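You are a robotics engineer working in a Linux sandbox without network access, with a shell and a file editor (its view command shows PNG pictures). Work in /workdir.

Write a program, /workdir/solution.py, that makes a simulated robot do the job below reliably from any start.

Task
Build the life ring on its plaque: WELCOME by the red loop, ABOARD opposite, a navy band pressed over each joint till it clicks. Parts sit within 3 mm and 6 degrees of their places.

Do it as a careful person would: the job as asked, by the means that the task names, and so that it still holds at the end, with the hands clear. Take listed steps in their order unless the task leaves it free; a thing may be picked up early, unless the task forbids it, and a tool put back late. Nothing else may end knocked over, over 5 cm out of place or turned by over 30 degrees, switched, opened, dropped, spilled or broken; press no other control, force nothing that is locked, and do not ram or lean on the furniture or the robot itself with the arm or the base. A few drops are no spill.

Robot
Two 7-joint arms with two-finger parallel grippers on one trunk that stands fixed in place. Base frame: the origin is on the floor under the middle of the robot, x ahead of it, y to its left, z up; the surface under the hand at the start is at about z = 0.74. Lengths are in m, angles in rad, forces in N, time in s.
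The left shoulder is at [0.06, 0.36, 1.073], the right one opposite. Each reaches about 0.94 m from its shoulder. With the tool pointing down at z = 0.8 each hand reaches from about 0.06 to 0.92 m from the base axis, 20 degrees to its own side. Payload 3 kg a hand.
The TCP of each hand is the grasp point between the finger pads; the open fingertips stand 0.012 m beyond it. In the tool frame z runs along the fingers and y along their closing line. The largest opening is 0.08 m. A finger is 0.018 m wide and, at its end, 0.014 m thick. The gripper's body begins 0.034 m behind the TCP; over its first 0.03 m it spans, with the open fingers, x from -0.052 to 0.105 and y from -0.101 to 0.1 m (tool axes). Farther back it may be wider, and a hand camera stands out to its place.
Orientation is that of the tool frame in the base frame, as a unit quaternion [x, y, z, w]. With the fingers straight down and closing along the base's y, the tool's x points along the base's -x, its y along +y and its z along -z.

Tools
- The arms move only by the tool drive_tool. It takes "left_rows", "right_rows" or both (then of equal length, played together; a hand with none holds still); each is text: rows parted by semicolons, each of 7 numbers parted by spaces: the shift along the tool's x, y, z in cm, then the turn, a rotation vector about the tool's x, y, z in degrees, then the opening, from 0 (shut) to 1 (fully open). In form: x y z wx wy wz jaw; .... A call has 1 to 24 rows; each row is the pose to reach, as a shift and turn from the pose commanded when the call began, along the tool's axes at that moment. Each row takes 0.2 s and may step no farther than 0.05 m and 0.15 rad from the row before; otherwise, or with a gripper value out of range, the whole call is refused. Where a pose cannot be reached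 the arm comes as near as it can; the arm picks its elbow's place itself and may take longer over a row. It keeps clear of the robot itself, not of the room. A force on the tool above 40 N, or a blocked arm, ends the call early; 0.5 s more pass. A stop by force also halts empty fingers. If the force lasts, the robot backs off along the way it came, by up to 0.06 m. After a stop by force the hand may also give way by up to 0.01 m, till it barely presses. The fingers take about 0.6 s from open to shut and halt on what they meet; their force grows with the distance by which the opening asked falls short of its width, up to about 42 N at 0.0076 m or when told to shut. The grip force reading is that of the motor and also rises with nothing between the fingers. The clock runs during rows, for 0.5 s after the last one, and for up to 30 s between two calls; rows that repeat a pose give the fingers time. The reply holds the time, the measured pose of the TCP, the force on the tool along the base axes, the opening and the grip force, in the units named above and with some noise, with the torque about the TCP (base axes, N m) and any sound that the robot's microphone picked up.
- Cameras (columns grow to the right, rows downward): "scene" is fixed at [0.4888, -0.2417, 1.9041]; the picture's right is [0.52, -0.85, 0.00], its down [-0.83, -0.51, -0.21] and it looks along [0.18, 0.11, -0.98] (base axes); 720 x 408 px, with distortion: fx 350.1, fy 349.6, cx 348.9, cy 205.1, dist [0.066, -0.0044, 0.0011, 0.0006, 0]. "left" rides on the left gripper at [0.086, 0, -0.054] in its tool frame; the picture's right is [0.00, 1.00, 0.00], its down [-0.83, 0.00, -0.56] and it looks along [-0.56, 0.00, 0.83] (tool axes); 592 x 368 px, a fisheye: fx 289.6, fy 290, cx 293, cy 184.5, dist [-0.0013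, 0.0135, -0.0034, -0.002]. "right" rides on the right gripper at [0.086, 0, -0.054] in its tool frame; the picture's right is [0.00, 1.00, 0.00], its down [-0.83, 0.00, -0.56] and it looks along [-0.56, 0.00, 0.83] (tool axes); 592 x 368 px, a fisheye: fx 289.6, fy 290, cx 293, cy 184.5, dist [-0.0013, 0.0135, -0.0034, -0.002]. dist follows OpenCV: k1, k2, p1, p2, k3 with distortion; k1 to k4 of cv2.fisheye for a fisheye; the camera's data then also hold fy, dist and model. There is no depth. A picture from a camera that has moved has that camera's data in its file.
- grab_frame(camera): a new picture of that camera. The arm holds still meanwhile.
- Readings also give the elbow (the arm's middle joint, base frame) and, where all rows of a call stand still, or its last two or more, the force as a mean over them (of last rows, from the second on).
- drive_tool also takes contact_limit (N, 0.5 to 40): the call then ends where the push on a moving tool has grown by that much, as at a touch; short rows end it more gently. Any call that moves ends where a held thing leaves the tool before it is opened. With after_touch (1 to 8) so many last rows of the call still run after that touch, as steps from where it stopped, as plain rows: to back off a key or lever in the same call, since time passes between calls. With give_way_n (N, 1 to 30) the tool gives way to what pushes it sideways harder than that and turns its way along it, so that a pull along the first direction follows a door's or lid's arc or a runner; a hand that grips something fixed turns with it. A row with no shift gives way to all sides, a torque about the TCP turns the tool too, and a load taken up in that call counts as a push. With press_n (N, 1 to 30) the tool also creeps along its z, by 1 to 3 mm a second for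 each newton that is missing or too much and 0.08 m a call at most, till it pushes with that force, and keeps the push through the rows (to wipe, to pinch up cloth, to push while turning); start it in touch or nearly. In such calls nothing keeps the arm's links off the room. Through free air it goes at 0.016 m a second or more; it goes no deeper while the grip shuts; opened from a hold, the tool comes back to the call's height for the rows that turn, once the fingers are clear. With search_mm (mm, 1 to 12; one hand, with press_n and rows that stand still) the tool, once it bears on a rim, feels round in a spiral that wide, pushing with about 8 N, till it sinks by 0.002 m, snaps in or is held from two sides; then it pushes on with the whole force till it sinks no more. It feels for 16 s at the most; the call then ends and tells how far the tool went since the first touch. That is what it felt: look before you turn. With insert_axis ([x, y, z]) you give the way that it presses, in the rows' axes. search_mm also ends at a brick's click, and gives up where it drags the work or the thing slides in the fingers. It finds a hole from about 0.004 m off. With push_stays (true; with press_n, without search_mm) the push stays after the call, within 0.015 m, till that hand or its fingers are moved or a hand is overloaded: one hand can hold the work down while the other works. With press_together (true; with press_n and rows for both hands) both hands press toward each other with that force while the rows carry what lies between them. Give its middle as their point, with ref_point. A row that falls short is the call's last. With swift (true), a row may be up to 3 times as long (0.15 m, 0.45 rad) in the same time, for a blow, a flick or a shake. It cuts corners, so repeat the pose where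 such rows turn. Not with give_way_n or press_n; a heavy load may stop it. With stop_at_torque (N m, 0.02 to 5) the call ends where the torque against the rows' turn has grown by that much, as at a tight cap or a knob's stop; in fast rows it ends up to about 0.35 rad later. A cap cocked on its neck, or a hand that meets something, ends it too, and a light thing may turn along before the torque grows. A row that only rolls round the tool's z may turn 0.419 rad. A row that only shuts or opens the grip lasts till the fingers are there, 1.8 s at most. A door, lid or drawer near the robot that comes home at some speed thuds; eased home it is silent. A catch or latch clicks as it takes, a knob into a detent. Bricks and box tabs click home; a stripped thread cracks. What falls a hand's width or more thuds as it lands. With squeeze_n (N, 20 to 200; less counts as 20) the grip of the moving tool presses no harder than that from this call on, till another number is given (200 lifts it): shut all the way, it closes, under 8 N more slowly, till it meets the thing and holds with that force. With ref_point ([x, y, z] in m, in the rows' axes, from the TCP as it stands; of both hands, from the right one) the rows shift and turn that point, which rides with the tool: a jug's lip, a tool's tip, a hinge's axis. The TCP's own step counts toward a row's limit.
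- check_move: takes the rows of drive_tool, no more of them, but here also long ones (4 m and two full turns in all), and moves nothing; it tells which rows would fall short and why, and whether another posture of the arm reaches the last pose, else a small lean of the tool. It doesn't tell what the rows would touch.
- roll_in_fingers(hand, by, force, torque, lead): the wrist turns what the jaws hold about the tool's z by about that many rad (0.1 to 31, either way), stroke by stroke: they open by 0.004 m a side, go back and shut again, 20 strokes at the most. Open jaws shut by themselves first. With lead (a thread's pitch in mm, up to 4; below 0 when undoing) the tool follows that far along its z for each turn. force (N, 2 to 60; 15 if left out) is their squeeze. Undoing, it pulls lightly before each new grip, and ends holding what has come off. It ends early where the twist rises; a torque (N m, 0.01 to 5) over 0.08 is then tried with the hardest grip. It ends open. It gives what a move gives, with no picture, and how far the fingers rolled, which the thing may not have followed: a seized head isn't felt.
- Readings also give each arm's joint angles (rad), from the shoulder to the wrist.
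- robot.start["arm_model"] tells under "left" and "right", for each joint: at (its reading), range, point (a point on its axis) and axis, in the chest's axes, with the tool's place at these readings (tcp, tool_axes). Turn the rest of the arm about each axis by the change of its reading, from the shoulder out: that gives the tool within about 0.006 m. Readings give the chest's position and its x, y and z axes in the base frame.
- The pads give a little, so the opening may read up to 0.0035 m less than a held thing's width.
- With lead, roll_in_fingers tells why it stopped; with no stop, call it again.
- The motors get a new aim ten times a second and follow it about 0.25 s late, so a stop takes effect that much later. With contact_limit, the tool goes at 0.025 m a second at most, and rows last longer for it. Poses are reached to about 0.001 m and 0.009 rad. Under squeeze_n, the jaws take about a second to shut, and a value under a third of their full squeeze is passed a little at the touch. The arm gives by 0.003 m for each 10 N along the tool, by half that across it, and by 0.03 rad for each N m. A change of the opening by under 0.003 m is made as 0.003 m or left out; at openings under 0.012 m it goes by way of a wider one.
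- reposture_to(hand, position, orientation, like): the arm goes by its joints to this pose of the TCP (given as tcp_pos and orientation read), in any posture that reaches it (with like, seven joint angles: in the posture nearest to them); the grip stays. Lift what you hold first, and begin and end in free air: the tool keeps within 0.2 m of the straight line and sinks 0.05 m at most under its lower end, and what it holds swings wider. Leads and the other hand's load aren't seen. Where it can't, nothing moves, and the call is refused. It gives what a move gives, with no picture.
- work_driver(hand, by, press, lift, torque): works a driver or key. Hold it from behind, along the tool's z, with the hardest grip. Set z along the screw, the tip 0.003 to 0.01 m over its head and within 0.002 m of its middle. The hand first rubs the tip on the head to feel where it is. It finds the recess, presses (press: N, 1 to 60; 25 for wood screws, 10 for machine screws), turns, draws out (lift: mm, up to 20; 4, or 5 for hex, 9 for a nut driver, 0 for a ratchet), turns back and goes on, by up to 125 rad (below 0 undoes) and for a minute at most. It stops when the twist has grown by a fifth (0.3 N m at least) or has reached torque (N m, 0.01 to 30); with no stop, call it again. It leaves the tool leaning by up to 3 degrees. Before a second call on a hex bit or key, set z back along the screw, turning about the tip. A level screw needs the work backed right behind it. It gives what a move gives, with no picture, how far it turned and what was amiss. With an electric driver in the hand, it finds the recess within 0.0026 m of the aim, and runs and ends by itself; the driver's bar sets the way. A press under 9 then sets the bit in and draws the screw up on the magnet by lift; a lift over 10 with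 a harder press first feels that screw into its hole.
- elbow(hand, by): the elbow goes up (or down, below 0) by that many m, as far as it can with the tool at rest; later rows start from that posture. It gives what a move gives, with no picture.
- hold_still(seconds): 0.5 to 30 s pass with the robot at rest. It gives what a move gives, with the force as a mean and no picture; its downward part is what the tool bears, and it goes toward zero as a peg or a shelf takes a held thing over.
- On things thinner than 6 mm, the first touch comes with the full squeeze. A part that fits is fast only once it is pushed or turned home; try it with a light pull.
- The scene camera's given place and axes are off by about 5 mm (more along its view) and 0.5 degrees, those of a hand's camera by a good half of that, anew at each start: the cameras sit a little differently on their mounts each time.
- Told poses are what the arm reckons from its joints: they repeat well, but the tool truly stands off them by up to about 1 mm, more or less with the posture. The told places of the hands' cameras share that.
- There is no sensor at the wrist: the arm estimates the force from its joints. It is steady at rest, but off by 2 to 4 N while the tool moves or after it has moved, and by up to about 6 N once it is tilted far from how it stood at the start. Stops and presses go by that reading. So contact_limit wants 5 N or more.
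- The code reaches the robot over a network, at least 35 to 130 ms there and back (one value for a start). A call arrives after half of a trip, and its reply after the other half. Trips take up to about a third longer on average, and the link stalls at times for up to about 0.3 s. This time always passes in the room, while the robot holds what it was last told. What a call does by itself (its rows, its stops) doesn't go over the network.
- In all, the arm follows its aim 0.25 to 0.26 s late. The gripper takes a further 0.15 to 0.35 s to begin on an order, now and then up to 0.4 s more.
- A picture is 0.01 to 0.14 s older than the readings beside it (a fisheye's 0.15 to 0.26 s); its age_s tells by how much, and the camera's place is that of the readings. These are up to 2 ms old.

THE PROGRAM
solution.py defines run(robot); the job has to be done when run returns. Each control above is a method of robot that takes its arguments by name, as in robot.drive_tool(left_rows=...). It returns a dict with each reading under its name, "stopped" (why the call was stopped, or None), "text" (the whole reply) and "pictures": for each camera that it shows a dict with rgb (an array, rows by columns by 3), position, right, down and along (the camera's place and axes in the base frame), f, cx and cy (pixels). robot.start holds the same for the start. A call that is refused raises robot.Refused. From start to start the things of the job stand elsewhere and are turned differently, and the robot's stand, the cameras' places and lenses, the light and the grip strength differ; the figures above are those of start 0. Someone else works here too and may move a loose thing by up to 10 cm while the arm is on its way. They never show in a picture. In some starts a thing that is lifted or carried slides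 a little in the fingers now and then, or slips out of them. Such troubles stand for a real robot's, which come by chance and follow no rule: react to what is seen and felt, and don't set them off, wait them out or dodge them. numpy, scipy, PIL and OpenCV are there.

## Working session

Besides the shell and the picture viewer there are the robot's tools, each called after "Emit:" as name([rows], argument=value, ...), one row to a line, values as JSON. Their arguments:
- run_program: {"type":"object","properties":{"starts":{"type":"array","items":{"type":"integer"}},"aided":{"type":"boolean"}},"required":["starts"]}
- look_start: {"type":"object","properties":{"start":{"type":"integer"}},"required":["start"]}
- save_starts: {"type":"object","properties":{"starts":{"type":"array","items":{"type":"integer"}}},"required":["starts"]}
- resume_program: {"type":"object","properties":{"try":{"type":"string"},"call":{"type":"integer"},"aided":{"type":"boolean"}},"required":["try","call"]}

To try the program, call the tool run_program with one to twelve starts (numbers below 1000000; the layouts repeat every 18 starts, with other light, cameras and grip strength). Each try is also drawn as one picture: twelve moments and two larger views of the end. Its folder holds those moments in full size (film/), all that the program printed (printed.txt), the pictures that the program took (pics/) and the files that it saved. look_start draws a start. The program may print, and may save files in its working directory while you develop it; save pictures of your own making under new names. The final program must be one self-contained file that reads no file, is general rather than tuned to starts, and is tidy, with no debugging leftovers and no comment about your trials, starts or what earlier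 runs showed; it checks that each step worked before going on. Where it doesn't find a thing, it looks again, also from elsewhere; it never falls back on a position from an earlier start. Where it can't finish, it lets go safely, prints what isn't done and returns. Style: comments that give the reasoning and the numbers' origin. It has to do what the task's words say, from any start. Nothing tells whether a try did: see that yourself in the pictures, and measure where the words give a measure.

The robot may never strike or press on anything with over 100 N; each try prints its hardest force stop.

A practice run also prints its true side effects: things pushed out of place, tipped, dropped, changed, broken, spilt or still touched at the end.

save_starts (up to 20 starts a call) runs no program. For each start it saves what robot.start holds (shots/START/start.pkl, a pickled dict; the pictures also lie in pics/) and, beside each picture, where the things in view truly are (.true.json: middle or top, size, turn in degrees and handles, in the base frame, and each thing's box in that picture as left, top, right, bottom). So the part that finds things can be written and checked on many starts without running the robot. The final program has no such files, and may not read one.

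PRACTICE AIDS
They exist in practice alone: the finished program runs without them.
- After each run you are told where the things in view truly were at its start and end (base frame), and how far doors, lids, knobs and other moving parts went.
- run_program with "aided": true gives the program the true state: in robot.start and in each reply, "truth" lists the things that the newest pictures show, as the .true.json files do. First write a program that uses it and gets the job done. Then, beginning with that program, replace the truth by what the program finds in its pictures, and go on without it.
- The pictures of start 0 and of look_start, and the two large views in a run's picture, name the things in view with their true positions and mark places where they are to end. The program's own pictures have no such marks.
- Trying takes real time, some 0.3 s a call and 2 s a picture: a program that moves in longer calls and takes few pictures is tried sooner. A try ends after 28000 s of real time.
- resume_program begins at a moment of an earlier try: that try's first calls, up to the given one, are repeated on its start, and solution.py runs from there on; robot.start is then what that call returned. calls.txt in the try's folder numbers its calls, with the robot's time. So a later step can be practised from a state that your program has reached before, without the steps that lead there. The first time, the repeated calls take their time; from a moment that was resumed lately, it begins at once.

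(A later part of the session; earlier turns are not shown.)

```bash
cd /workdir && cat dev/p6_plan.py
```

```text
# --------------------------------------------------------------------------------------
# Planning
# --------------------------------------------------------------------------------------

Slot = collections.namedtuple("Slot", "name shape degrees")
Grasp = collections.namedtuple("Grasp", "cost pose shut opening true")

# The order is the leaflet's; the angles count from the red loop.
SLOTS = [Slot("WELCOME quarter", QUARTER, 0), Slot("ABOARD quarter", QUARTER, 180),
         *(Slot("plain quarter", QUARTER, degrees) for degrees in (90, 270)),
         *(Slot("band", BAND, degrees) for degrees in (45, 135, 225, 315))]

PINCH_DEPTH = 9 * MM        # the pads pinch 3 mm short of their ends, 12 mm past the TCP
PINCH_HEIGHT = 10 * MM      # the parts' sides are upright for their lowest 11 mm only
HOVER = 0.07                # from this far back the camera has the part in mid picture
NUDGE = 0.03                # a push this long makes room for an open finger
RUN_UP = 6 * MM             # the fingers come down this far from a rim that they are to push
APART = 0.13                # this far back from where they meet, the hands can swing past each other
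CARRY = 0.045               # a part's foot over the plaque's face: 13 mm over a seated band
LIFT = shift(z=CARRY)
MARGIN = 2.5 * MM           # what the hand keeps from things; they are measured to 1 mm


def make_grasp(base, width, cost=0.0, pitch=0, roll=0, twist=0, offset=0):
    """pose: the open hand in the thing's frame; shut: the same once the jaws have centred and
    squared the thing; true: good for fitting. Angles are in degrees, the offset is in mm.
    A pitch over 0 raises the camera, so it costs less."""
    cost += max(pitch / 15, -pitch / 9) + abs(roll) / 4 + abs(twist) / 7 + abs(offset) / 5
    askew = turn(z=twist * DEG) @ turn(y=pitch * DEG) @ turn(x=roll * DEG)
    opening = width + (16 + 0.5 * abs(roll) + 0.7 * abs(twist) + 2 * abs(offset)) * MM
    return Grasp(cost, base @ askew @ shift(0, offset * MM, -PINCH_DEPTH),
                 base @ turn(y=pitch * DEG) @ shift(z=-PINCH_DEPTH),
                 min(opening, FULL_OPENING), cost < 2)


def crosswise(height):
    return [tool_at((0, 0, height), yaw * DEG) for yaw in (-90, 90)]


def quarter_grasps():
    """Far away the hand has to lean outward: a place near the end and a twist let it do so
    by pitch, which keeps both fingers low. An offset lets a jaw draw the part off the wall.
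    From below, only the ends are taken, to leave room for the other hand."""
    asides = (0, 0), (0, -13), (0, 13), (-14, 0), (14, 0), (-28, 0), (28, 0)
    for angle, (twist, offset), higher in itertools.product(
            (0, -8, 8, -18, 18, -28, 28, -37, 37), asides, (0, 1.5, 4)):
        bow = 0.006 * twist ** 2 * MM      # twisted jaws meet the arc's inner side first
        bases = crosswise(PINCH_HEIGHT + higher * MM)
        if abs(angle) > 25:
            bases += [turn(x=np.pi) @ base for base in crosswise((higher - 8) * MM)]
        for base, pitch, roll in itertools.product(
                on_arc(angle) @ shift(-bow) @ bases, range(-24, 49, 12), range(-18, 19, 9)):
            if abs(roll) <= 9 * higher:      # else the lower finger is in the ground
                yield make_grasp(base, QUARTER.width, 0.5 * higher + abs(angle) / 10,
                                 pitch, roll, twist, offset)


def band_grasps():
    """Across its legs, or from edge to edge of its crown or of one leg; and that from any
    side, since it may have tipped over."""
    for higher, aside, pitch, roll in itertools.product(
            (0, 1.5, 4), (0, -5, 5, -9, 9), range(-170, 181, 10), (0, -9, 9)):
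        for base in shift(y=aside * MM) @ crosswise(PINCH_HEIGHT + higher * MM):
            yield make_grasp(base, BAND.width, 0.3 * higher + abs(aside) / 4, pitch, roll)
    spots = [(shift(z=24 * MM), 2)] + [(shift(x * MM, 0, PINCH_HEIGHT) @ turn(x=tip), cost)
                                       for x in (-24, 24) for tip, cost in ((0, 6), (np.pi, 20))]
    for (spot, cost), yaw, pitch, twist in itertools.product(
            spots, (0, np.pi), range(-20, 51, 10), (0, -20, 20)):
        yield make_grasp(spot @ tool_at((0, 0, 0), yaw), 26 * MM, cost, pitch, 0, twist)


@functools.cache
def grasps_of(shape):
    """Ways to take a part, best first."""
    grasps = quarter_grasps() if shape is QUARTER else band_grasps()
    return sorted(grasps, key=lambda grasp: grasp.cost)


def hand_corners(opening):
    return np.concatenate([corners(box) for box in hand_boxes(opening)])


def ways_down(shape, hand, may_lie):
    """How a part can be set on level ground with the hand in this pose to it: pairs of its
    pose when let go and at rest. Both fingers are kept equally low, so a part that is askew in
    them settles when let go. A band rights itself from up to 34 degrees; 15 are used."""
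    tips = (0, -90, 90, 180) if shape is BAND else (0, 180)
    ways = []
    for tip in tips if may_lie else tips[:1]:
        at_rest = turn(x=tip * DEG)
        closing = (at_rest @ hand)[:3, 1]
        level = unit(closing * (1, 1, 0))
        for slant in (0, -8, 8, -15, 15):
            let_go = turn(*level * slant * DEG) @ turn(*swing(closing, level)) @ at_rest
            poses = [shift(z=-apply(pose, shape.cloud)[:, 2].min()) @ pose for pose in (let_go, at_rest)]
            if apply(poses[0] @ hand, hand_corners(FULL_OPENING)[16:])[:, 2].min() > 6 * MM:
                ways.append(poses)
                break
    return ways


class Room:
    """What is known to stand where, and which moves keep clear of it."""

    def __init__(self, arms):
        self.arms = arms
        self.table = 0.74       # as stated; measured once the plaque has been found
        self.wall, self.leaflet, self.near_corner = shift(y=9), shift(x=9), None      # not yet seen
        self.boards, self.plaque, self.loose, self.filled = [], None, [], []
        self.tried = []         # where a hand has reached for something since a part was fitted

    @property
    def open_slots(self):
        return [slot for slot in SLOTS if slot not in self.filled]

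    @property
    def seated(self):
        return [Thing(slot.name, slot.shape, self.seats(slot)[0]) for slot in self.filled]

    def seats(self, slot, plaque=None):
        """Where a part has to end; a band fits either way round."""
        seat = (self.plaque.pose if plaque is None else plaque) @ along_ring(slot.degrees)
        return [seat, seat @ turn(z=np.pi)] if slot.shape is BAND else [seat]

    def seat_under(self, part, slots):
        """The slot and seat number into which a part has fallen, or None. A band can lie
        some way along the ring."""
        for slot in slots:
            for number, seat in enumerate(self.seats(slot)):
                if np.all(abs(offset_of(inv(seat) @ part.pose)) < (0.005, 0.012, 0.004, 0.2, 0.2, 0.25)):
                    return slot, number
        return None

    def parts(self, but=None):
        return [part for part in self.loose + self.seated if part is not but]

    def on_table(self, points, margin):
        """Whether points lie that far within the table's edges and not behind the leaflet."""
        points = np.insert(points[..., :2], 2, self.table, axis=-1)
        by_leaflet = apply(inv(self.leaflet), points)
        return (np.all(points[..., :2] > self.near_corner + margin, axis=-1)
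                & (apply(inv(self.wall), points)[..., 1] < -margin)
                & ((by_leaflet[..., 0] < -0.012) | (abs(by_leaflet[..., 1]) > LEAFLET_WIDTH / 2 + 0.012)))

    def cloud(self, but=None, plaque=True):
        """Points on all that stands on the table. The leaflet and the boards are found
        to about 0.01 m only, and are made that much larger."""
        half = LEAFLET_WIDTH / 2 + 0.01
        sheet = np.mgrid[0:1, -half:half:56j, 0:LEAFLET_HEIGHT:38j].reshape(3, -1).T
        x, y = BOARD_DEPTH / 2 + 0.005, BOARD_WIDTH / 2 + 0.005
        board = np.mgrid[-x:x:30j, -y:y:38j, 0:1].reshape(3, -1).T + UP * BOARD_THICKNESS
        things = [part for part in self.loose if part is not but]
        if plaque and self.plaque:
            things += [self.plaque, *self.seated]
        return np.concatenate([apply(self.leaflet @ shift(-0.01) @ turn(y=LEAFLET_LEAN), sheet),
                               *(apply(pose, board) for pose in self.boards),
                               *(thing.cloud for thing in things)])

    def clearance(self, tools, opening, cloud, load=None):
        """The least gap between the hand (with its load) and the room, at each of these poses."""
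        boxes, points, gaps = hand_boxes(opening), hand_corners(opening), []
        if load:
            points = np.r_[points, load.cloud]
        for tool in tools:
            outline = apply(tool, points)
            least = min(outline[:, 2].min() - self.table, -apply(inv(self.wall), outline)[:, 1].max())
            near = np.all((cloud > outline.min(axis=0) - 0.03) & (cloud < outline.max(axis=0) + 0.03), 1)
            if near.any():
                local = apply(inv(tool), cloud[near])
                outside = np.maximum(boxes[..., 0] - local[:, None], local[:, None] - boxes[..., 1])
                least = min(least, norm(np.maximum(outside, 0), axis=2).min())
                if load:
                    least = min(least, cKDTree(load.cloud).query(local)[0].min())
            gaps.append(least)
        return np.array(gaps)

    def links_clear(self, arm, joints, slack=0.0):
        """Whether the arm's links keep off the wall and the leaflet in these postures."""
        _, balls = arm.model.bodies(joints)
        clear = apply(inv(self.wall), balls)[..., 1] < -0.065 + slack
        sheet = apply(inv(self.leaflet @ turn(y=LEAFLET_LEAN) @ shift(z=LEAFLET_HEIGHT / 2)), balls)
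        outside = np.maximum(abs(sheet) - (0, LEAFLET_WIDTH / 2, LEAFLET_HEIGHT / 2), 0)
        return np.all(clear & (norm(outside, axis=2) > 0.08 - slack), axis=1)

    def postures(self, arm, groups):
        """For each group of poses that are to be driven between: the joints at its first pose,
        with the elbow leaning so that all of them are in reach (NaN if they are not)."""
        groups = np.array(groups)
        result = np.full((len(groups), 7), np.nan)
        for swivel in (-0.1, -0.35, -0.6, 0.15):
            wanting = np.flatnonzero(np.isnan(result[:, 0]))
            if len(wanting):
                joints, good = arm.model.solve(groups[wanting].reshape(-1, 4, 4), swivel)
                good = (good & self.links_clear(arm, joints)).reshape(len(wanting), -1).all(axis=1)
                joints = joints.reshape(len(wanting), -1, 7)
                good &= np.ptp(joints, axis=1).max(axis=1) < 0.9      # no flip on the way
                result[wanting[good]] = joints[good, 0]
        return result

    def route(self, arm, goal, joints):
        """Stops (pose, joints) between which the arm can swing by its joints to the goal.
        Detours draw both ends toward a free place in front of the shoulder."""
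        hub = np.array([0.55, 0.2 * arm.model.outward, self.table + 0.15])
        cloud = self.cloud()

        def drawn_in(pose, share):
            return shift(*np.maximum(hub - pose[:3, 3], (-1, -1, 0)) * share) @ pose

        def free(first, last):
            count = int(abs(last - first).max() / 0.05) + 4
            way = np.linspace(first, last, count)
            gaps = self.clearance(arm.model.bodies(way)[0], arm.width, cloud, arm.load)
            # 12 mm on the way, for the model's error, or as much as the ends allow.
            needed = min(12 * MM, gaps[0] - 3 * MM, gaps[-1] - 3 * MM)
            return gaps.min() > needed and self.links_clear(arm, way[2:], slack=0.015).all()

        for shares in sorted(itertools.product((0, 0.25, 0.55, 1), repeat=2), key=sum):
            poses = [drawn_in(pose, share) for pose, share in zip((arm.pose, goal), shares) if share]
            stops = [(pose, self.postures(arm, [[pose]])[0]) for pose in poses] + [(goal, joints)]
            way = [arm.joints] + [posture for _, posture in stops]
            if np.isfinite(way).all() and all(map(free, way, way[1:])):
                return stops
        raise Setback(f"the {arm.side} arm has no free way")

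    def workable(self, arm, pose, grasps, cloud, then=LIFT, margin=MARGIN):
        """Yields the grasps, in their order, with which the arm can take a thing in that
        pose and then shift it so, each with the joints for hovering over it."""
        grasps = [grasp for grasp in grasps if pose[2] @ grasp.pose[:, 2] < -np.cos(55 * DEG)]
        for batch in (grasps[i:i + 100] for i in range(0, len(grasps), 100)):
            tools = pose @ np.array([grasp.pose for grasp in batch])
            groups = np.stack([tools @ shift(z=-HOVER), tools @ shift(z=-0.02), tools, then @ tools], 1)
            for grasp, group, joints in zip(batch, groups, self.postures(arm, groups)):
                gaps = (self.clearance([tool], grasp.opening, cloud)[0] for tool in group[2::-1])
                if np.isfinite(joints[0]) and all(room > margin for room in gaps):
                    yield grasp, joints

    def untried(self, thing, grasps):
        """Those of the grasps that have not come to nothing twice already."""
        tools, tries = thing.pose @ np.array([grasp.pose for grasp in grasps]), np.zeros(len(grasps))
        for tool in self.tried:
            tries += np.all(abs(tools - tool) < (0.17, 0.17, 0.17, 0.008), axis=(1, 2))
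        return list(itertools.compress(grasps, tries < 2))

    def seat_for(self, arm, part, slots, grasp):
        """The slot nearest to the part that the arm can fill with this grasp:
        (slot, number of its seat), or None. The seat that twists the wrist least is taken."""
        cloud = self.cloud(but=part, plaque=False)
        for slot in sorted(slots, key=lambda slot: gap(self.seats(slot)[0], part.pose)[0]):
            twists = {number: abs(joints[6] - arm.model.limits[6].mean())
                      for number, seat in enumerate(self.seats(slot))
                      for _, joints in self.workable(arm, seat, [grasp], cloud)}
            if twists:
                return slot, min(twists, key=twists.get)
        return None

    def direct_grasp(self, arm, part, slots):
        """The best grasp that serves both for taking the part and for fitting it, or None."""
        grasps = self.untried(part, [grasp for grasp in grasps_of(part.shape) if grasp.true])
        return next((grasp for grasp, _ in self.workable(arm, part.pose, grasps, self.cloud())
                     if self.seat_for(arm, part, slots, grasp)), None)

    def fetching_grasp(self, arm, part):
        """The best grasp for taking the part and setting it down upright, or else at least
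        somewhere free; None if there is none."""
        grasps, makeshift = self.untried(part, grasps_of(part.shape)), None
        for grasp, _ in self.workable(arm, part.pose, grasps, self.cloud()):
            if part.upturned or ways_down(part.shape, grasp.shut, may_lie=False):
                return grasp
            makeshift = makeshift or grasp
        return makeshift

    def push_for(self, arm, thing, touches, push, cloud):
        """The first of these touches from which the arm can push the thing so, clear of that
        cloud: (the touch, joints for hovering there, the push), or None."""
        for touch, joints in self.workable(arm, thing.pose, self.untried(thing, touches),
                                           self.cloud(), push):
            tool = thing.pose @ touch.pose
            if self.clearance(between(tool, push @ tool, 8), touch.opening, cloud).min() > MARGIN:
                return touch, joints, push
        return None

    def way_out(self, arm, part):
        """A push with shut fingers into more room, for a part that they cannot get around."""
        points, cloud = part.cloud, self.cloud(but=part)
        foot = np.r_[points.mean(axis=0)[:2], points[:, 2].min()]
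        around = cKDTree(cloud[cloud[:, 2] > foot[2] + 4 * MM, :2])

        def roominess(heading):
            way = points + np.linspace(0.2, 1, 5)[:, None, None] * NUDGE * heading[:3, 0]
            gaps = np.minimum(around.query(way[..., :2])[0], -apply(inv(self.wall), way)[..., 1])
            return np.sqrt(np.clip(gaps, 0, 0.04)).mean() + self.on_table(way, 0).all()

        headings = [frame(foot, (0, 0, yaw * DEG)) for yaw in range(0, 360, 15)]
        for heading in sorted(headings, key=roominess, reverse=True)[:16]:
            ahead, aside, above = apply(inv(heading), points).T
            touches = []
            for tips, line in itertools.product((6, 15), (0, -10, 10, -20, 20)):
                off_line = abs(aside - line * MM)
                met = ahead[(off_line < 9 * MM) & (above > (tips + 2) * MM)]
                # The shut fingertips fit in a circle of 17 mm radius; they start 4 mm off.
                start = ahead[off_line < 0.02].min(initial=0) - 0.021
                if len(met) and met.min() - start < 0.03:
                    touches += [inv(part.pose) @ heading
                                @ tool_at((start, line * MM, (tips + 12) * MM), yaw * DEG)
                                @ turn(y=pitch * DEG)
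                                for pitch in (0, 15, 30) for yaw in (0, 180, 90, -90)]
            touches = [Grasp(0, pose, None, 0, False) for pose in touches]
            push = shift(*heading[:3, 0] * (NUDGE + 0.012))
            if touches and (way := self.push_for(arm, part, touches, push, cloud)):
                return way
        return None

    def resting_place(self, arm, slots):
        """Where to set the held part down so that it can be taken anew for fitting:
        (the hand's pose, joints above that, the part as it will rest)."""
        load, hand, cloud = arm.load, inv(arm.load.pose), self.cloud()
        around, side = cKDTree(cloud[:, :2]), arm.model.outward
        spots = [frame((x, y * side, self.table), (0, 0, yaw * DEG)) for x in (0.55, 0.5, 0.46, 0.42)
                 for y in (0.26, 0.33, 0.18, 0.1) for yaw in range(0, 360, 30)]
        makeshift = None
        for let_go, at_rest in ways_down(load.shape, hand, may_lie=True):
            clouds = [apply(spot @ at_rest, load.shape.cloud) for spot in spots]
            free = [spot for spot, points in zip(spots, clouds) if self.on_table(points, 0.04).all()
                    and around.query(points[:, :2])[0].min() > 0.035]      # room for a finger
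            free.sort(key=lambda spot: np.dot((8, 1), gap(spot @ let_go @ hand, arm.pose)))
            for spot in free:
                tool, part = spot @ let_go @ hand, load.at(spot @ at_rest)
                group = [shift(z=CARRY) @ tool, tool @ shift(z=-HOVER), shift(z=0.01) @ tool]
                joints = self.postures(arm, [group])[0]
                if np.isfinite(joints[0]) and self.clearance(group, FULL_OPENING, cloud).min() > MARGIN:
                    if not slots or at_rest[2, 2] < 0.5 or self.direct_grasp(arm, part, slots):
                        return tool, joints, part
                    makeshift = makeshift or (tool, joints, part)
        if not makeshift:
            raise Setback(f"there is no place to set the {load.name} down")
        return makeshift

    def meeting(self, giver, taker):
        """How a quarter held from below can change hands, the hands level and facing each
        other in front of the robot: (its pose, the taker's grasp, each arm's joints APART)."""
        hand = inv(giver.load.pose)
        bases = on_arc(-8 * np.sign(hand[1, 3])) @ crosswise(PINCH_HEIGHT)
        options = []
        for x, yaw, spin, base in itertools.product((0.55, 0.47), (0, -20, 20), range(0, 360, 45), bases):
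            pose = (frame((x, 0, self.table + 0.2), (0, 0, yaw * DEG))
                    @ turn(x=giver.model.outward * np.pi / 2) @ turn(z=spin * DEG))
            options.append((pose, make_grasp(base, QUARTER.width)))
        joints, spare = [], np.inf
        for arm, tools in ((giver, [pose @ hand for pose, _ in options]),
                           (taker, [pose @ grasp.pose for pose, grasp in options])):
            joints.append(self.postures(arm, [[tool @ shift(z=-APART), tool] for tool in tools]))
            spare = np.minimum(spare, abs(joints[-1][..., None] - arm.model.limits).min(axis=(1, 2)))
        if np.isnan(spare).all():
            raise Setback("the hands cannot meet")
        best = np.nanargmax(spare)
        return *options[best], joints[0][best], joints[1][best]

    def plaque_can_slide(self, goal):
        """Whether the plaque can slide to that pose without coming within 6 mm of anything."""
        around = cKDTree(self.cloud(plaque=False)[:, :2])
        rim = PLAQUE.cloud[norm(PLAQUE.cloud[:, :2], axis=1) > 0.12]
        way = [apply(pose, rim)[:, :2] for pose in between(self.plaque.pose, goal, 8)]
        gaps = [around.query(points)[0].min() for points in way]
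        return min(gaps) >= min(6 * MM, gaps[0] - MM) and self.on_table(way[-1], 0).all()

    def handy_plaque_pose(self):
        """The nearest pose of the plaque in which either hand can fill each open slot from
        straight above, with its elbow well bent (it feels forces poorly when stretched)."""
        steps = sorted(0.02 * np.mgrid[-13:6, -7:8].reshape(2, -1).T, key=norm)[1:]
        goals = filter(self.plaque_can_slide, (shift(*step) @ self.plaque.pose for step in steps))
        cloud, most, best = self.cloud(plaque=False), -1, None
        for goal in itertools.chain([self.plaque.pose], goals):
            served, reach = 0, EASY_REACH + (0.01 if best is None else 0)      # no slide for a trifle
            for arm, slot in itertools.product(self.arms, self.open_slots):
                seat = self.seats(slot, goal)[0]
                if norm((seat[:3, 3] - arm.model.shoulder)[:2]) < reach:
                    grasps = grasps_of(slot.shape)[:2]
                    tools = [seat @ grasp.pose for grasp in grasps]
                    served += self.clearance(tools, grasps[0].opening, cloud).max() > 2 * MARGIN
            if served > most:
                most, best = served, goal
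            if served == 2 * len(self.open_slots):
                break
        return best

    def plaque_hold(self, goal):
        """An arm and a grasp for sliding the plaque: on the loop's block, across two free pegs
        or on a seated quarter. None if there is no such hold within reach."""
        covered = [slot.degrees for slot in self.filled if slot.shape is QUARTER]
        holds = [(tool_at((0.139, 0, -4 * MM), yaw), 34 * MM) for yaw in (0, np.pi)]
        holds += [(along_ring(degrees) @ base, QUARTER.width)
                  for degrees in covered if degrees for base in crosswise(PINCH_HEIGHT + 2 * MM)]
        for degrees, spread in zip(range(0, 360, 90), np.array(PEG_SPREAD) * DEG):
            width = 2 * (RING_RADIUS * np.sin(spread) + PEG_RADIUS)
            if degrees not in covered and width < FULL_OPENING - 3 * MARGIN:
                middle = (RING_RADIUS * np.cos(spread), 0, 7.5 * MM)
                holds += [(turn(z=degrees * DEG) @ tool_at(middle, yaw), width) for yaw in (0, np.pi)]
        grasps = [make_grasp(base, width, pitch=pitch) for pitch in (0, 10) for base, width in holds]
        start, grasps, options = self.plaque.pose, self.untried(self.plaque, grasps), []
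        heading = unit((inv(start) @ goal)[:3, 3])
        for arm in self.arms:
            for grasp, _ in self.workable(arm, start, grasps, self.cloud(), goal @ inv(start)):
                way = [pose @ grasp.pose for pose in between(start, goal, 5)]
                if self.clearance(way, grasp.opening, self.cloud(plaque=False)).min() > MARGIN:
                    reach = max(norm(tool[:3, 3] - arm.model.shoulder) for tool in way)
                    lever = abs(np.cross(heading, grasp.pose[:3, 3])[2])      # twists it in the jaws
                    options.append((grasp.cost + 10 * reach + 20 * lever, arm, grasp))
        return min(options, key=lambda option: option[0])[1:] if options else None

    def rim_push(self, arm, step):
        """A push that shifts the plaque by that step and leaves the ring untouched: its round
        rim centres itself between the open fingertips, which stay 5 mm over the table."""
        behind = np.sqrt(PLAQUE_RADIUS ** 2 - (FULL_OPENING / 2) ** 2) + 9 * MM + RUN_UP
        heading = np.arctan2(step[1], step[0]) - yaw_of(self.plaque.pose)
        touches = [Grasp(0, turn(z=heading + aside * DEG) @ tool_at((-behind, 0, 3 * MM), yaw),
                         None, FULL_OPENING, False)
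                   for aside in (0, -7, 7, -14, 14) for yaw in (0, np.pi)]
        return self.push_for(arm, self.plaque, touches, shift(*step + RUN_UP * unit(step)),
                             self.cloud(plaque=False))
```

```bash
cd /workdir && cat dev/p5_arm.py dev/p2_shapes.py dev/p1_geom.py
```

```text
# --------------------------------------------------------------------------------------
# Arms
# --------------------------------------------------------------------------------------

FULL_OPENING = 0.08
EASY_REACH = 0.76       # from the shoulder, fingers down on the table; 0.79 m at full stretch


class Setback(Exception):
    """A step did not work; the job looks again and goes on from what it finds."""


class Refusal(Setback):
    """The robot would not make a move."""


class Kinematics:
    """The arm's model from robot.start, worked for many postures at once."""

    def __init__(self, model, chest):
        self.rest = np.array(model["at"])
        self.points = apply(chest, np.array(model["point"]))
        self.axes = unit(np.array(model["axis"]) @ chest[:3, :3].T)
        axes = Rotation.from_matrix(np.array(model["tool_axes"]).T)
        self.tool = chest @ frame(model["tcp"], axes.as_rotvec())
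        self.shoulder = self.points[0]
        self.outward = np.sign(self.shoulder[1])
        # Near a joint's end the arm swings its elbow far out, so plans stay 0.2 rad inside
        # (0.3 at the last joint, which takes up the corrections).
        # By its links' offsets the elbow is straight at 0.47 rad; it stays bent too.
        self.limits = np.array(model["range"]) + (0.2, -0.2)
        self.limits[6] += (0.1, -0.1)
        self.limits[3, 0] = 0.47 + 0.25
        # Balls of 6 cm radius cover the links: (joint that moves it last, its middle).
        points, axes = self.points, self.axes
        forearm = axes[4] * np.sign(axes[4] @ (points[4] - points[3]))
        inner_side = axes[5] * np.sign(axes[5, 1]) * -self.outward
        self.balls = [(2, points[3] - 0.06 * axes[3]), (2, points[3] + 0.06 * axes[3]),
                      (3, points[4] - 0.28 * forearm), (4, points[4] - 0.2 * forearm),
                      (4, points[4]), (4, points[4] + 0.075 * inner_side),
                      *((6, apply(self.tool, np.array([0, 0, z]))) for z in (-0.16, -0.225))]

    def links(self, joints):
        """How each link is displaced from the model's posture: (7, postures, 4, 4)."""
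        moved, links = np.eye(4), []
        for point, axis, change in zip(self.points, self.axes, (joints - self.rest).T):
            own = np.tile(np.eye(4), (len(joints), 1, 1))
            own[:, :3, :3] = Rotation.from_rotvec(change[:, None] * axis).as_matrix()
            own[:, :3, 3] = point - own[:, :3, :3] @ point
            moved = moved @ own
            links.append(moved)
        return np.array(links)

    def bodies(self, joints):
        """The tool's pose and the balls' middles for each posture."""
        links = self.links(np.atleast_2d(joints))
        balls = [links[joint, :, :3] @ np.append(point, 1) for joint, point in self.balls]
        return links[6] @ self.tool, np.stack(balls, axis=1)

    def solve(self, tools, swivel):
        """Elbow-up postures for these tool poses, with joint 3 held at swivel (below 0 the
        elbow leans inward), and which of them are in reach."""
        tools = np.array(tools)
        wrists = tools[:, :3, 3] - 0.2 * tools[:, :3, 2] - self.shoulder
        heading = np.arctan2(wrists[:, 1], wrists[:, 0])
        yaw = np.arctan2(-tools[:, 0, 1], tools[:, 1, 1])
        joints = np.tile([0, 0.6, swivel, 1.8, 0, 0.8, 0], (len(tools), 1))
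        joints[:, 0] = -self.outward * heading - swivel
        joints[:, 6] = self.outward * (yaw - heading)
        free = [0, 1, 3, 4, 5, 6]
        for _ in range(16):
            links = self.links(joints)
            now = links[6] @ self.tool
            twist = Rotation.from_matrix(tools[:, :3, :3] @ now[:, :3, :3].transpose(0, 2, 1))
            error = np.c_[tools[:, :3, 3] - now[:, :3, 3], 0.3 * twist.as_rotvec()]
            if abs(error).max() < 1e-5:
                break
            axes = np.einsum("jnab,jb->nja", links[free][..., :3, :3], self.axes[free])
            points = np.einsum("jnab,jb->nja", links[free][..., :3, :],
                               np.insert(self.points[free], 3, 1, axis=1))
            slopes = np.concatenate([np.cross(axes, now[:, None, :3, 3] - points), 0.3 * axes], 2)
            step = np.linalg.solve(slopes @ slopes.transpose(0, 2, 1) + 1e-5 * np.eye(6),
                                   slopes @ error[..., None])[..., 0]
            joints[:, free] += step / np.maximum(abs(step).max(axis=1, keepdims=True) / 0.4, 1)
        middle = self.limits[6].mean()
        joints[:, 6] = middle + wrap(joints[:, 6] - middle)
        inside = np.all((joints > self.limits[:, 0]) & (joints < self.limits[:, 1]), axis=1)
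        return joints, inside & (norm(error, axis=1) < 3e-4)


class Arm:
    def __init__(self, robot, side, readings):
        self.robot, self.side, self.readings = robot, side, readings
        axes = Rotation.from_matrix(np.array(readings["chest axes"]).T)
        chest = frame(readings["chest position"], axes.as_rotvec())
        self.model = Kinematics(readings["arm_model"][side], chest)
        self.camera = None          # its told place in the tool frame
        self.mount = np.eye(4)      # and how it truly stands off that
        self.calibrated = False
        self.jaw = self.width       # the opening that rows ask for
        self.load = None            # the part held, with its pose in the tool frame
        self.clicked = False

    @property
    def pose(self):
        axes = Rotation.from_quat(self.readings[self.side + "_orientation"])
        return frame(self.readings[self.side + "_tcp_pos"], axes.as_rotvec())

    @property
    def joints(self):
        return np.array(self.readings[self.side + "_joint angles"])

    @property
    def width(self):
        return self.readings[self.side + "_width"]

    @property
    def holding(self):
        return self.jaw == 0 and self.width > 0.018      # nothing is held by less than 25 mm

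    @property
    def force(self):
        return np.array(self.readings[self.side + "_contact_force"])

    def call(self, control, **arguments):
        """Runs a control and tells whether it ran to its end."""
        try:
            reply = getattr(self.robot, control)(**arguments)
        except self.robot.Refused as refusal:
            raise Refusal(f"{control} was refused: {refusal}") from None
        self.readings.update(reply)
        if self.side + "_mean force" in reply:
            self.readings[self.side + "_contact_force"] = reply[self.side + "_mean force"]
        self.clicked |= any(sound in str(reply.get("heard")) for sound in ("snap", "click"))
        if "left the tool" in str(reply["stopped"]):
            self.wait(1)      # the fingers are still shutting
            if not self.holding:
                raise Setback(f"something slipped from the {self.side} hand")
        return not reply["stopped"]

    def drive(self, poses, **options):
        """Rows count from the pose last commanded, but are worked out from the measured one:
        so each call also takes out what the last one missed, and a push is kept up."""
        start = inv(self.pose)
        rows = [np.r_[offset_of(start @ pose) * np.repeat([100, 1 / DEG], 3),
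                      min(self.jaw / FULL_OPENING, 1)] for pose in poses]
        text = "; ".join(" ".join(f"{number:.4f}" for number in row) for row in rows)
        return self.call("drive_tool", **{self.side + "_rows": text}, **options)

    def slide(self, goal, speed=0.08, **options):
        """A short straight move. Two rows at rest end it, since pictures are 0.26 s old."""
        distance, angle = gap(self.pose, goal)
        count = min(int(max(distance / (0.2 * speed), angle / 0.08)) + 1, 22)
        return self.drive(between(self.pose, goal, count + 1)[1:] + [goal, goal], **options)

    def rise(self, height, **options):
        return self.slide(shift(z=height) @ self.pose, **options)

    def push(self, force, **options):
        """Pushes straight down for 2 s, then eases off: the arm gives 0.5 mm a newton."""
        self.drive([self.pose] * 10, press_n=force, insert_axis=(-self.pose[2, :3]).tolist(), **options)
        self.rise(max(self.force[2], 0) * 0.5 * MM)

    def set_jaw(self, opening):
        if opening != self.jaw:
            self.jaw = opening
            if not self.drive([self.pose] * 3):      # a stop may have halted the fingers
                self.drive([self.pose] * 3)

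    def swing_to(self, tool, joints):
        """Goes by the joints. A wide swing that the robot refuses is made in two halves."""
        quaternion = Rotation.from_matrix(tool[:3, :3]).as_quat()
        try:
            return self.call("reposture_to", hand=self.side, position=tool[:3, 3].tolist(),
                             orientation=quaternion.tolist(), like=joints.tolist())
        except Refusal:
            if abs(joints - self.joints).max() < 0.8:
                raise
        halfway = (self.joints + joints) / 2
        (midway,), _ = self.model.bodies(halfway)
        return self.swing_to(midway, halfway) and self.swing_to(tool, joints)

    def wait(self, seconds=0.5):
        self.call("hold_still", seconds=seconds)

    def look(self):
        return View(self, self.robot.grab_frame(camera=self.side)["pictures"][self.side])


# --------------------------------------------------------------------------------------
# Shapes. Their sizes are the kit's own, measured in calibrated close-up pictures.
# A part's frame: origin under its middle, x out from the ring's centre, y along the
# ring, z up. The plaque's frame: origin in the middle of its face, x toward the loop.
# --------------------------------------------------------------------------------------

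RING_RADIUS = 88 * MM               # the ring's centre line, on which the pegs stand
QUARTER_HEIGHT = 28 * MM
PEG_HEIGHT = 12 * MM
PEG_RADIUS = 4 * MM
PEG_SPREAD = (27, 21, 14, 21)       # degrees off each quarter's middle, from the loop on
PLAQUE_RADIUS = 128 * MM
PLAQUE_THICKNESS = 14 * MM
BOARD_DEPTH, BOARD_WIDTH, BOARD_THICKNESS = 0.24, 0.31, 9 * MM
LEAFLET_WIDTH, LEAFLET_HEIGHT, LEAFLET_LEAN = 0.42, 0.297, 25 * DEG      # an A3 sheet on a stand


class Shape:
    """edges: middle, run and both face normals of each mesh edge, to find the outline;
    hulls: convex pieces, to draw what it hides; cloud: surface points, to keep clear of;
    contrast: weights of red, green and blue that rise across its outline, if any do."""

    def __init__(self, edges, hulls, cloud, contrast=None, width=None):
        self.edges, self.hulls, self.cloud = edges, np.array(hulls), cloud
        self.contrast, self.width = contrast, width


def along_ring(degrees):
    return turn(z=degrees * DEG) @ shift(RING_RADIUS)


def on_arc(degrees):
    """From a quarter's frame to a like frame that far along it."""
    return shift(-RING_RADIUS) @ along_ring(degrees)


def arc(centre, radii, first, last, count):
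    angles = np.linspace(first, last, count) * DEG
    return centre + np.c_[np.cos(angles), np.sin(angles)] * radii


def arch(half_width, shoulder, height, count):
    """Two upright sides joined by half an ellipse."""
    side = np.linspace((half_width, 0), (half_width, shoulder), 4)[:-1]
    dome = arc((0, shoulder), (half_width, height - shoulder), 0, 180, count)
    return np.r_[side, dome, side[::-1] * (-1, 1)]


def revolve(profile, degrees):
    section = np.insert(profile, 1, 0, axis=1)
    return np.array([apply(turn(z=angle * DEG), section) for angle in degrees])


def corners(box):
    return np.array(list(itertools.product(*box)), float)


def solid_edges(sections):
    """Edges of the solid through these closed sections: lengthwise ones, crosswise ones."""
    following = np.roll(sections, -1, axis=1)
    middles = sections.mean(axis=1, keepdims=True)
    faces = np.cross(following[1:] - sections[:-1], sections[1:] - following[:-1])
    faces = unit(faces) * np.sign(np.sum(faces * (sections - middles)[:-1]))
    caps = []
    for end, inner in ((0, 1), (-1, -2)):
        normal = unit(np.cross(sections[end], following[end]).sum(axis=0))
        normal *= np.sign(normal @ (middles[end, 0] - middles[inner, 0]))
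        caps.append(np.broadcast_to(normal, sections[:1].shape))
    capped = np.concatenate([caps[0], faces, caps[1]])
    lengthwise = ((sections[1:] + sections[:-1]) / 2, sections[1:] - sections[:-1],
                  faces, np.roll(faces, 1, axis=1))
    crosswise = ((sections + following) / 2, following - sections, capped[:-1], capped[1:])
    return np.stack(lengthwise, axis=2), np.stack(crosswise, axis=2)


def painted_edges(line):
    """Edges of a flat print that lies to the left of this line."""
    points = np.insert(line, 2, 0, axis=1)
    runs = np.diff(points, axis=0)
    outward = 1e-3 * unit(np.cross(runs, UP))
    return np.stack([points[:-1] + runs / 2, runs, outward + UP, outward - UP], axis=1)


def joined(edge_lists):
    return np.concatenate([edges.reshape(-1, 4, 3) for edges in edge_lists])


def in_quarter(points):
    """Whether points lie within a quarter; the sizes are those of quarter_shape."""
    x, y, z = np.moveaxis(points + (RING_RADIUS, 0, 0), -1, 0)
    across, up = (np.hypot(x, y) - RING_RADIUS) / (22 * MM), (z - 11 * MM) / (17 * MM)
    return (abs(y) < x) & (z > 0) & (np.hypot(across, np.maximum(up, 0)) < 1)


def quarter_shape():
    profile = np.r_[arch(22, 11, 28, 17), np.linspace((-22, 0), (22, 0), 12)[1:-1]] * MM
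    sections = revolve(profile + (RING_RADIUS, 0), np.linspace(-44.27, 44.27, 37))
    sections -= (RING_RADIUS, 0, 0)
    hulls = [sections[[i, i + 3], :23].reshape(-1, 3) for i in range(0, 36, 3)]
    cloud = sections[::2, :23:2].reshape(-1, 3)
    return Shape(joined(solid_edges(sections)), hulls, cloud, width=44 * MM)


def band_shape():
    profile = np.r_[arch(26.1, 12, 31.6, 19), arch(23.5, 11.3, 28.9, 19)[::-1]] * MM
    sections = np.array([np.insert(profile, 1, y * MM, axis=1)
                         for y in np.linspace(-12.8, 12.8, 7)])
    hulls = [sections[::6][:, [i, i + 2, -1 - i, -3 - i]].reshape(-1, 3) for i in range(0, 24, 2)]
    cloud = sections[::2, :25:2].reshape(-1, 3)
    return Shape(joined(solid_edges(sections)), hulls, cloud, (0.65, 0.65, -0.4), 52 * MM)


def plaque_shape():
    line = np.linspace
    fluke = (-18.25, 37.3), (-1.76, 30.55), (-12.4, 22.3)
    half_anchor = [
        arc((31.7, 0), 8.54, 0, 150, 13), arc((31.7, 0), 4.92, 180, 0, 10),          # eye
        line((10, 3.3), (-29, 3.3), 20),                                             # shank
        line((10.94, 16.5), (10.94, 5), 7), line((16.45, 5), (16.45, 16.5), 7),      # stock
        arc((-7.9, 0), 31.68, 120, 180, 18), arc((-7.9, 0), 25.32, 169, 123, 12),    # arm
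        line(fluke[1], fluke[0], 12)[1:-1], line(fluke[2], fluke[1], 12)[1:-1]]
    edges = [painted_edges(stroke * MM) for stroke in half_anchor]
    edges += [painted_edges(stroke[::-1] * (MM, -MM)) for stroke in half_anchor]
    peg = np.array([np.insert(arc((0, 0), radius, 0, 330, 12), 2, z, axis=1)
                    for radius, z in ((4.08, 0), (4.08, 3.7), (4.08, 7.4), (4.08, 11), (3.2, 11.8))])
    pegs = [peg * MM + apply(turn(z=(90 * k + side * spread) * DEG), np.array([RING_RADIUS, 0, 0]))
            for k, spread in enumerate(PEG_SPREAD) for side in (-1, 1)]
    for sections in pegs:
        edges += solid_edges(sections)
    # Only the rope's inner side stands against the blue face; the loop's block hides some.
    rope = revolve(arc((122.3, 2.8), 3.3, 0, 330, 12) * MM, np.linspace(14, 346, 70))
    edges.append(solid_edges(rope)[0][:, 3:8])
    loop = np.mgrid[122:166:7, -16:17:8, 6:7].reshape(3, -1).T * MM
    face = np.mgrid[-128:129:8, -128:129:8, 0:1].reshape(3, -1).T * MM
    cloud = np.concatenate([face[norm(face, axis=1) <= PLAQUE_RADIUS], loop,
                            *(sections[::2, ::3].reshape(-1, 3) for sections in pegs)])
    block = corners(((116, 142), (-17, 17), (-14, 9))) * MM
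    return Shape(joined(edges), [block], cloud, (-0.2, 0.3, 0.8))


QUARTER, BAND, PLAQUE = quarter_shape(), band_shape(), plaque_shape()


def hand_boxes(opening):
    """The hand as boxes in the tool frame, after the robot's data and side views of it:
    both fingertips, both finger shanks, body, wrist, rear housing and camera."""
    half = opening / 2 / MM
    fingers = [((-width, width), sorted(side * (half + np.array(span))), height)
               for width, span, height in ((9, (0, 14), (-12, 12)), (11, (2, 27), (-40, -12)))
               for side in (-1, 1)]
    return MM * np.array(fingers + [((-22, 22), (-102, 102), (-75, -35)),
                                    ((-30, 30), (-100, 100), (-165, -75)),
                                    ((-53, -22), (-17, 17), (-88, -43)),
                                    ((22, 108), (-15, 15), (-100, -47))])


class Thing:
    def __init__(self, name, shape, pose):
        self.name, self.shape, self.pose = name, shape, pose

    @property
    def place(self):
        return self.pose[:3, 3]

    @property
    def cloud(self):
        return apply(self.pose, self.shape.cloud)

    @property
    def upturned(self):
        return self.pose[2, 2] < -0.5

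    def at(self, pose):
        return Thing(self.name, self.shape, pose)

    def overlaps(self, other):
        """Whether two parts of a kind claim the same space, so that only one can be real."""
        if self.shape is not other.shape:
            return False
        if self.shape is BAND:
            return norm(self.cloud.mean(axis=0) - other.cloud.mean(axis=0)) < 0.018
        core = np.array([on_arc(angle)[:3, 3] + 0.014 * UP for angle in range(-35, 36, 10)])
        return in_quarter(apply(inv(other.pose) @ self.pose, core)).any()


import collections
import contextlib
import functools
import itertools

import cv2
import numpy as np
from scipy.ndimage import gaussian_filter1d
from scipy.spatial import cKDTree
from scipy.spatial.transform import Rotation

MM = 0.001
DEG = np.pi / 180
inv = np.linalg.inv
norm = np.linalg.norm


# --------------------------------------------------------------------------------------
# Poses (4 x 4 matrices)
# --------------------------------------------------------------------------------------

def unit(v):
    return v / np.maximum(norm(v, axis=-1, keepdims=True), 1e-12)


def wrap(angle):
    return (angle + np.pi) % (2 * np.pi) - np.pi


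def frame(position=(0, 0, 0), rotvec=(0, 0, 0)):
    pose = np.eye(4)
    pose[:3, :3] = cv2.Rodrigues(np.array(rotvec, float))[0]
    pose[:3, 3] = position
    return pose


def shift(x=0.0, y=0.0, z=0.0):
    return frame((x, y, z))


def turn(x=0.0, y=0.0, z=0.0):
    return frame(rotvec=(x, y, z))


def rotvec_of(pose):
    return Rotation.from_matrix(pose[:3, :3]).as_rotvec()


def apply(pose, points):
    return points @ pose[:3, :3].T + pose[:3, 3]


def offset_of(pose):
    return np.r_[pose[:3, 3], rotvec_of(pose)]


def between(start, goal, count):
    """Evenly spaced poses from start to goal, both included."""
    steps = np.linspace(np.zeros(6), offset_of(inv(start) @ goal), count)
    return [start @ frame(step[:3], step[3:]) for step in steps]


def gap(a, b):
    """Distance and angle between two poses."""
    return norm(a[:3, 3] - b[:3, 3]), norm(rotvec_of(inv(a) @ b))


def swing(a, b):
    """The shortest turn that takes direction a to direction b, as a rotation vector."""
    axis = np.cross(a, b)
    return unit(axis) * np.arctan2(norm(axis), np.dot(a, b))


def yaw_of(pose):
    return np.arctan2(-pose[0, 1], pose[1, 1])


UP = np.array([0.0, 0.0, 1.0])
FINGERS_DOWN = turn(y=np.pi)


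def tool_at(position, yaw=0.0, lean=(0, 0, 0)):
    """Fingers down, the camera looking toward yaw, then leaned by a rotation vector."""
    return frame(position, lean) @ turn(z=yaw) @ FINGERS_DOWN
```

```bash
cd /workdir && ls; ls -d */024* 2>/dev/null; cat dev/rec.py; cat dev/resume.py; cat tmp/calls.py; cat tmp/acc.py; cat tmp/u4.py
```

```text
__pycache__
dev
pics
runs
shots
solution.py
start0
tmp
runs/024_start39


# ---- dev recorder ----
import pickle as _pickle, builtins as _b
_tr=open('trace.txt','w')
def print(*a):
    t=' '.join(map(str,a)); _tr.write(t+'\n'); _tr.flush()
    if t[0] not in ' [': _b.print(t)
class _Rec:
    def __init__(s, robot):
        s._r=robot; s.start=robot.start; s.Refused=robot.Refused; s._f=open('log.pkl','wb'); s._put('start',{},robot.start); s.truth=robot.start.get('truth'); s.clock=0; s.n=0
    def _put(s,name,kw,rep):
        if isinstance(rep,dict):
            rep=dict(rep); rep['pictures']={c:{**p,'rgb':cv2.imencode('.png',p['rgb'])[1]} for c,p in rep.get('pictures',{}).items()}
        _pickle.dump((name,kw,rep),s._f); s._f.flush()
    def __getattr__(s,name):
        def f(**kw):
            s.n+=1
            try: rep=getattr(s._r,name)(**kw)
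            except s.Refused as e: s._put(name,kw,str(e)); print('  [refused]',name,e); raise
            s._put(name,kw,rep); s.clock=rep.get('clock',s.clock)
            if rep.get('pictures'): s.truth=rep.get('truth')
            ex={k:str(v)[:90] for k,v in rep.items() if k not in s.start and not any(w in k for w in ('allow','mean','so far','stopped','taken'))}
            if ex or rep['stopped']: print('  [%d %.0fs %s]'%(s.n,s.clock,name),(rep['stopped'] or '').replace('the force on the tool changed by as much as was asked','TOUCH').split('; the commanded')[0][:140],ex or '')
            return rep
        return f
_run=run
def run(robot):
    _run(_Rec(robot))
def _trace():
    import time
    P=lambda T:'%s %s'%(np.round(T[:3,3]*1000,1).tolist(),np.round(np.r_[np.arcsin(T[2,:2]),yaw_of(T)]/DEG,1).tolist())
    global refit
    rf=refit
    def refit(things,views,others,doubts):
        thing,doubt=things[0],doubts[0]
        t,s=rf(things,views,others,doubts); d=offset_of(inv(thing.pose)@t.pose)*np.repeat([1000,1/DEG],3)
        print('    refit %s%s %.2f d=%s'%(thing.name[:7],'(held)' if doubt is HELD else '',s,np.round(d,1).tolist()), P(t.pose) if doubt is LOOSE else ''); return t,s
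    global fit
    ft=fit
    def fit(thing,views,others=(),doubt=LOOSE,*a,**k):
        t,s=ft(thing,views,others,doubt,*a,**k)
        if doubt is SEATED: g=gap(t.pose,thing.pose); print('    seat %s n%d %.2f %.1fmm %.1fdeg'%(thing.name[:7],len(views),s,g[0]/MM,g[1]/DEG))
        return t,s
    def wrapm(name,after=None):
        f=getattr(Job,name)
        def g(self,*a,**k):
            r=self.arms[0].robot
            if not after: print('[%d %.0fs] %s'%(r.n,r.clock,name),*[getattr(x,'side',None) or getattr(x,'name',None) or ((P(x) if name=='slide_plaque' else '') if isinstance(x,np.ndarray) else 'cost %.1f'%x.cost if isinstance(x,Grasp) else '') for x in a],*[x.degrees for x in a if isinstance(x,Slot)])
            out=f(self,*a,**k)
            if after: print('[%d %.0fs] %s ->'%(r.n,r.clock,name),after(self,out,*a))
            return out
        setattr(Job,name,g)
    bd=Job.build
    def build(self):
        try: return bd(self)
        except Setback: raise
        except Exception:
            import traceback; print('CRASH',traceback.format_exc()[-700:]); raise
    Job.build=build
    for n in ('take_hold','set_down','slide_plaque','fit_part','fit_in_place','turn_over','nudge'): wrapm(n)
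    wrapm('calibrate',lambda s,o,a:'%s n%d mount %s plaque %s'%(a.side,len(o),np.round(offset_of(a.mount)*1000,1).tolist(),P(s.room.plaque.pose)))
    wrapm('survey',lambda s,o:'; '.join(t.name[:2]+P(t.pose) for t in s.room.loose))
_trace()
def _resume(start, filled, stop_after=None):
    global _run
    old=_run; init=Job.__init__
    def i2(self,robot):
        init(self,robot); self.room.filled=[SLOTS[i] for i in filled]
    Job.__init__=i2
    if stop_after:
        fa=Job.next_part
        def np_(self):
            if len(self.room.filled)>=stop_after: raise KeyboardInterrupt
            fa(self)
        Job.next_part=np_
    def _run(robot):
        s0=_pickle.load(open('/workdir/runs/%s/log.pkl'%start,'rb'))[2]
        robot.start={**s0,**robot.start}
        try: old(robot)
        except KeyboardInterrupt: print('stopped')
exec(open('/workdir/dev/env.py').read())
L=load(glob.glob('/workdir/runs/'+sys.argv[1])[0])
for i in range(int(sys.argv[2]),min(len(L),int(sys.argv[3])+1)):
    n,k,r=L[i]
    if isinstance(r,str): print(i,n,r)
    elif n=='grab_frame': print(i,'pic',k['camera'])
    elif n!='hold_still':
        sd='left' if 'left_rows' in k or k.get('hand')=='left' else 'right'
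        print(i,n[:5],sd[0],r[sd+'_tcp_pos'],r[sd+'_width'],r[sd+'_grasp_force'],r.get(sd+'_mean force',r[sd+'_contact_force']),[x for x in k if x in('press_n','search_mm','contact_limit')],(r['stopped'] or '')[:70],r.get('heard',''))
exec(open('/workdir/dev/env.py').read())
def measure(W,filled):
    P,s=find_plaque(W,0.74,filled); room=Room([]); room.plaque=P; room.filled=list(filled)
    for _ in range(2): room.plaque,s=fit(room.plaque,W,room.seated,FLAT,(4,3,2))
    job=Job.__new__(Job); job.room=room; out=[]
    for slot in filled:
        p,sc=job.sight_seat(slot,W); o=offset_of(inv(room.seats(slot)[0])@p.pose)*np.repeat([1000,1/DEG],3); out.append(o)
    return np.array(out),room.plaque
if __name__=='__main__':
  for d in sorted(glob.glob('/workdir/runs/'+sys.argv[1])):
    if 'Not done' in open(d+'/printed.txt').read(): continue
    arms,V=run_views(d.split('/')[-1]); o,P=measure(V[-3:],SLOTS)
    print(d[-2:],'%4.0f'%(yaw_of(P.pose)/DEG),' | '.join('%4.1f %4.1f %4.1f'%(x[0],x[1],x[5]) for x in o))
exec(open('/workdir/dev/env.py').read())
arms,V=run_views(sys.argv[1]); ns=list(map(int,sys.argv[2:]))
W=[v for v in V if v.n in ns] if ns[0]>0 else V[ns[0]:]
print([v.n for v in W])
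for v in W: print(v.n,[(t['name'][:7],t['centre'],t['yaw'],t['tilt']) for t in v.truth or [] if norm(np.array(t['centre'])-v.tool[:3,3])<0.13])
montage([v.rgb[::-1,::-1] for v in W],2,'tmp/a.png')
```

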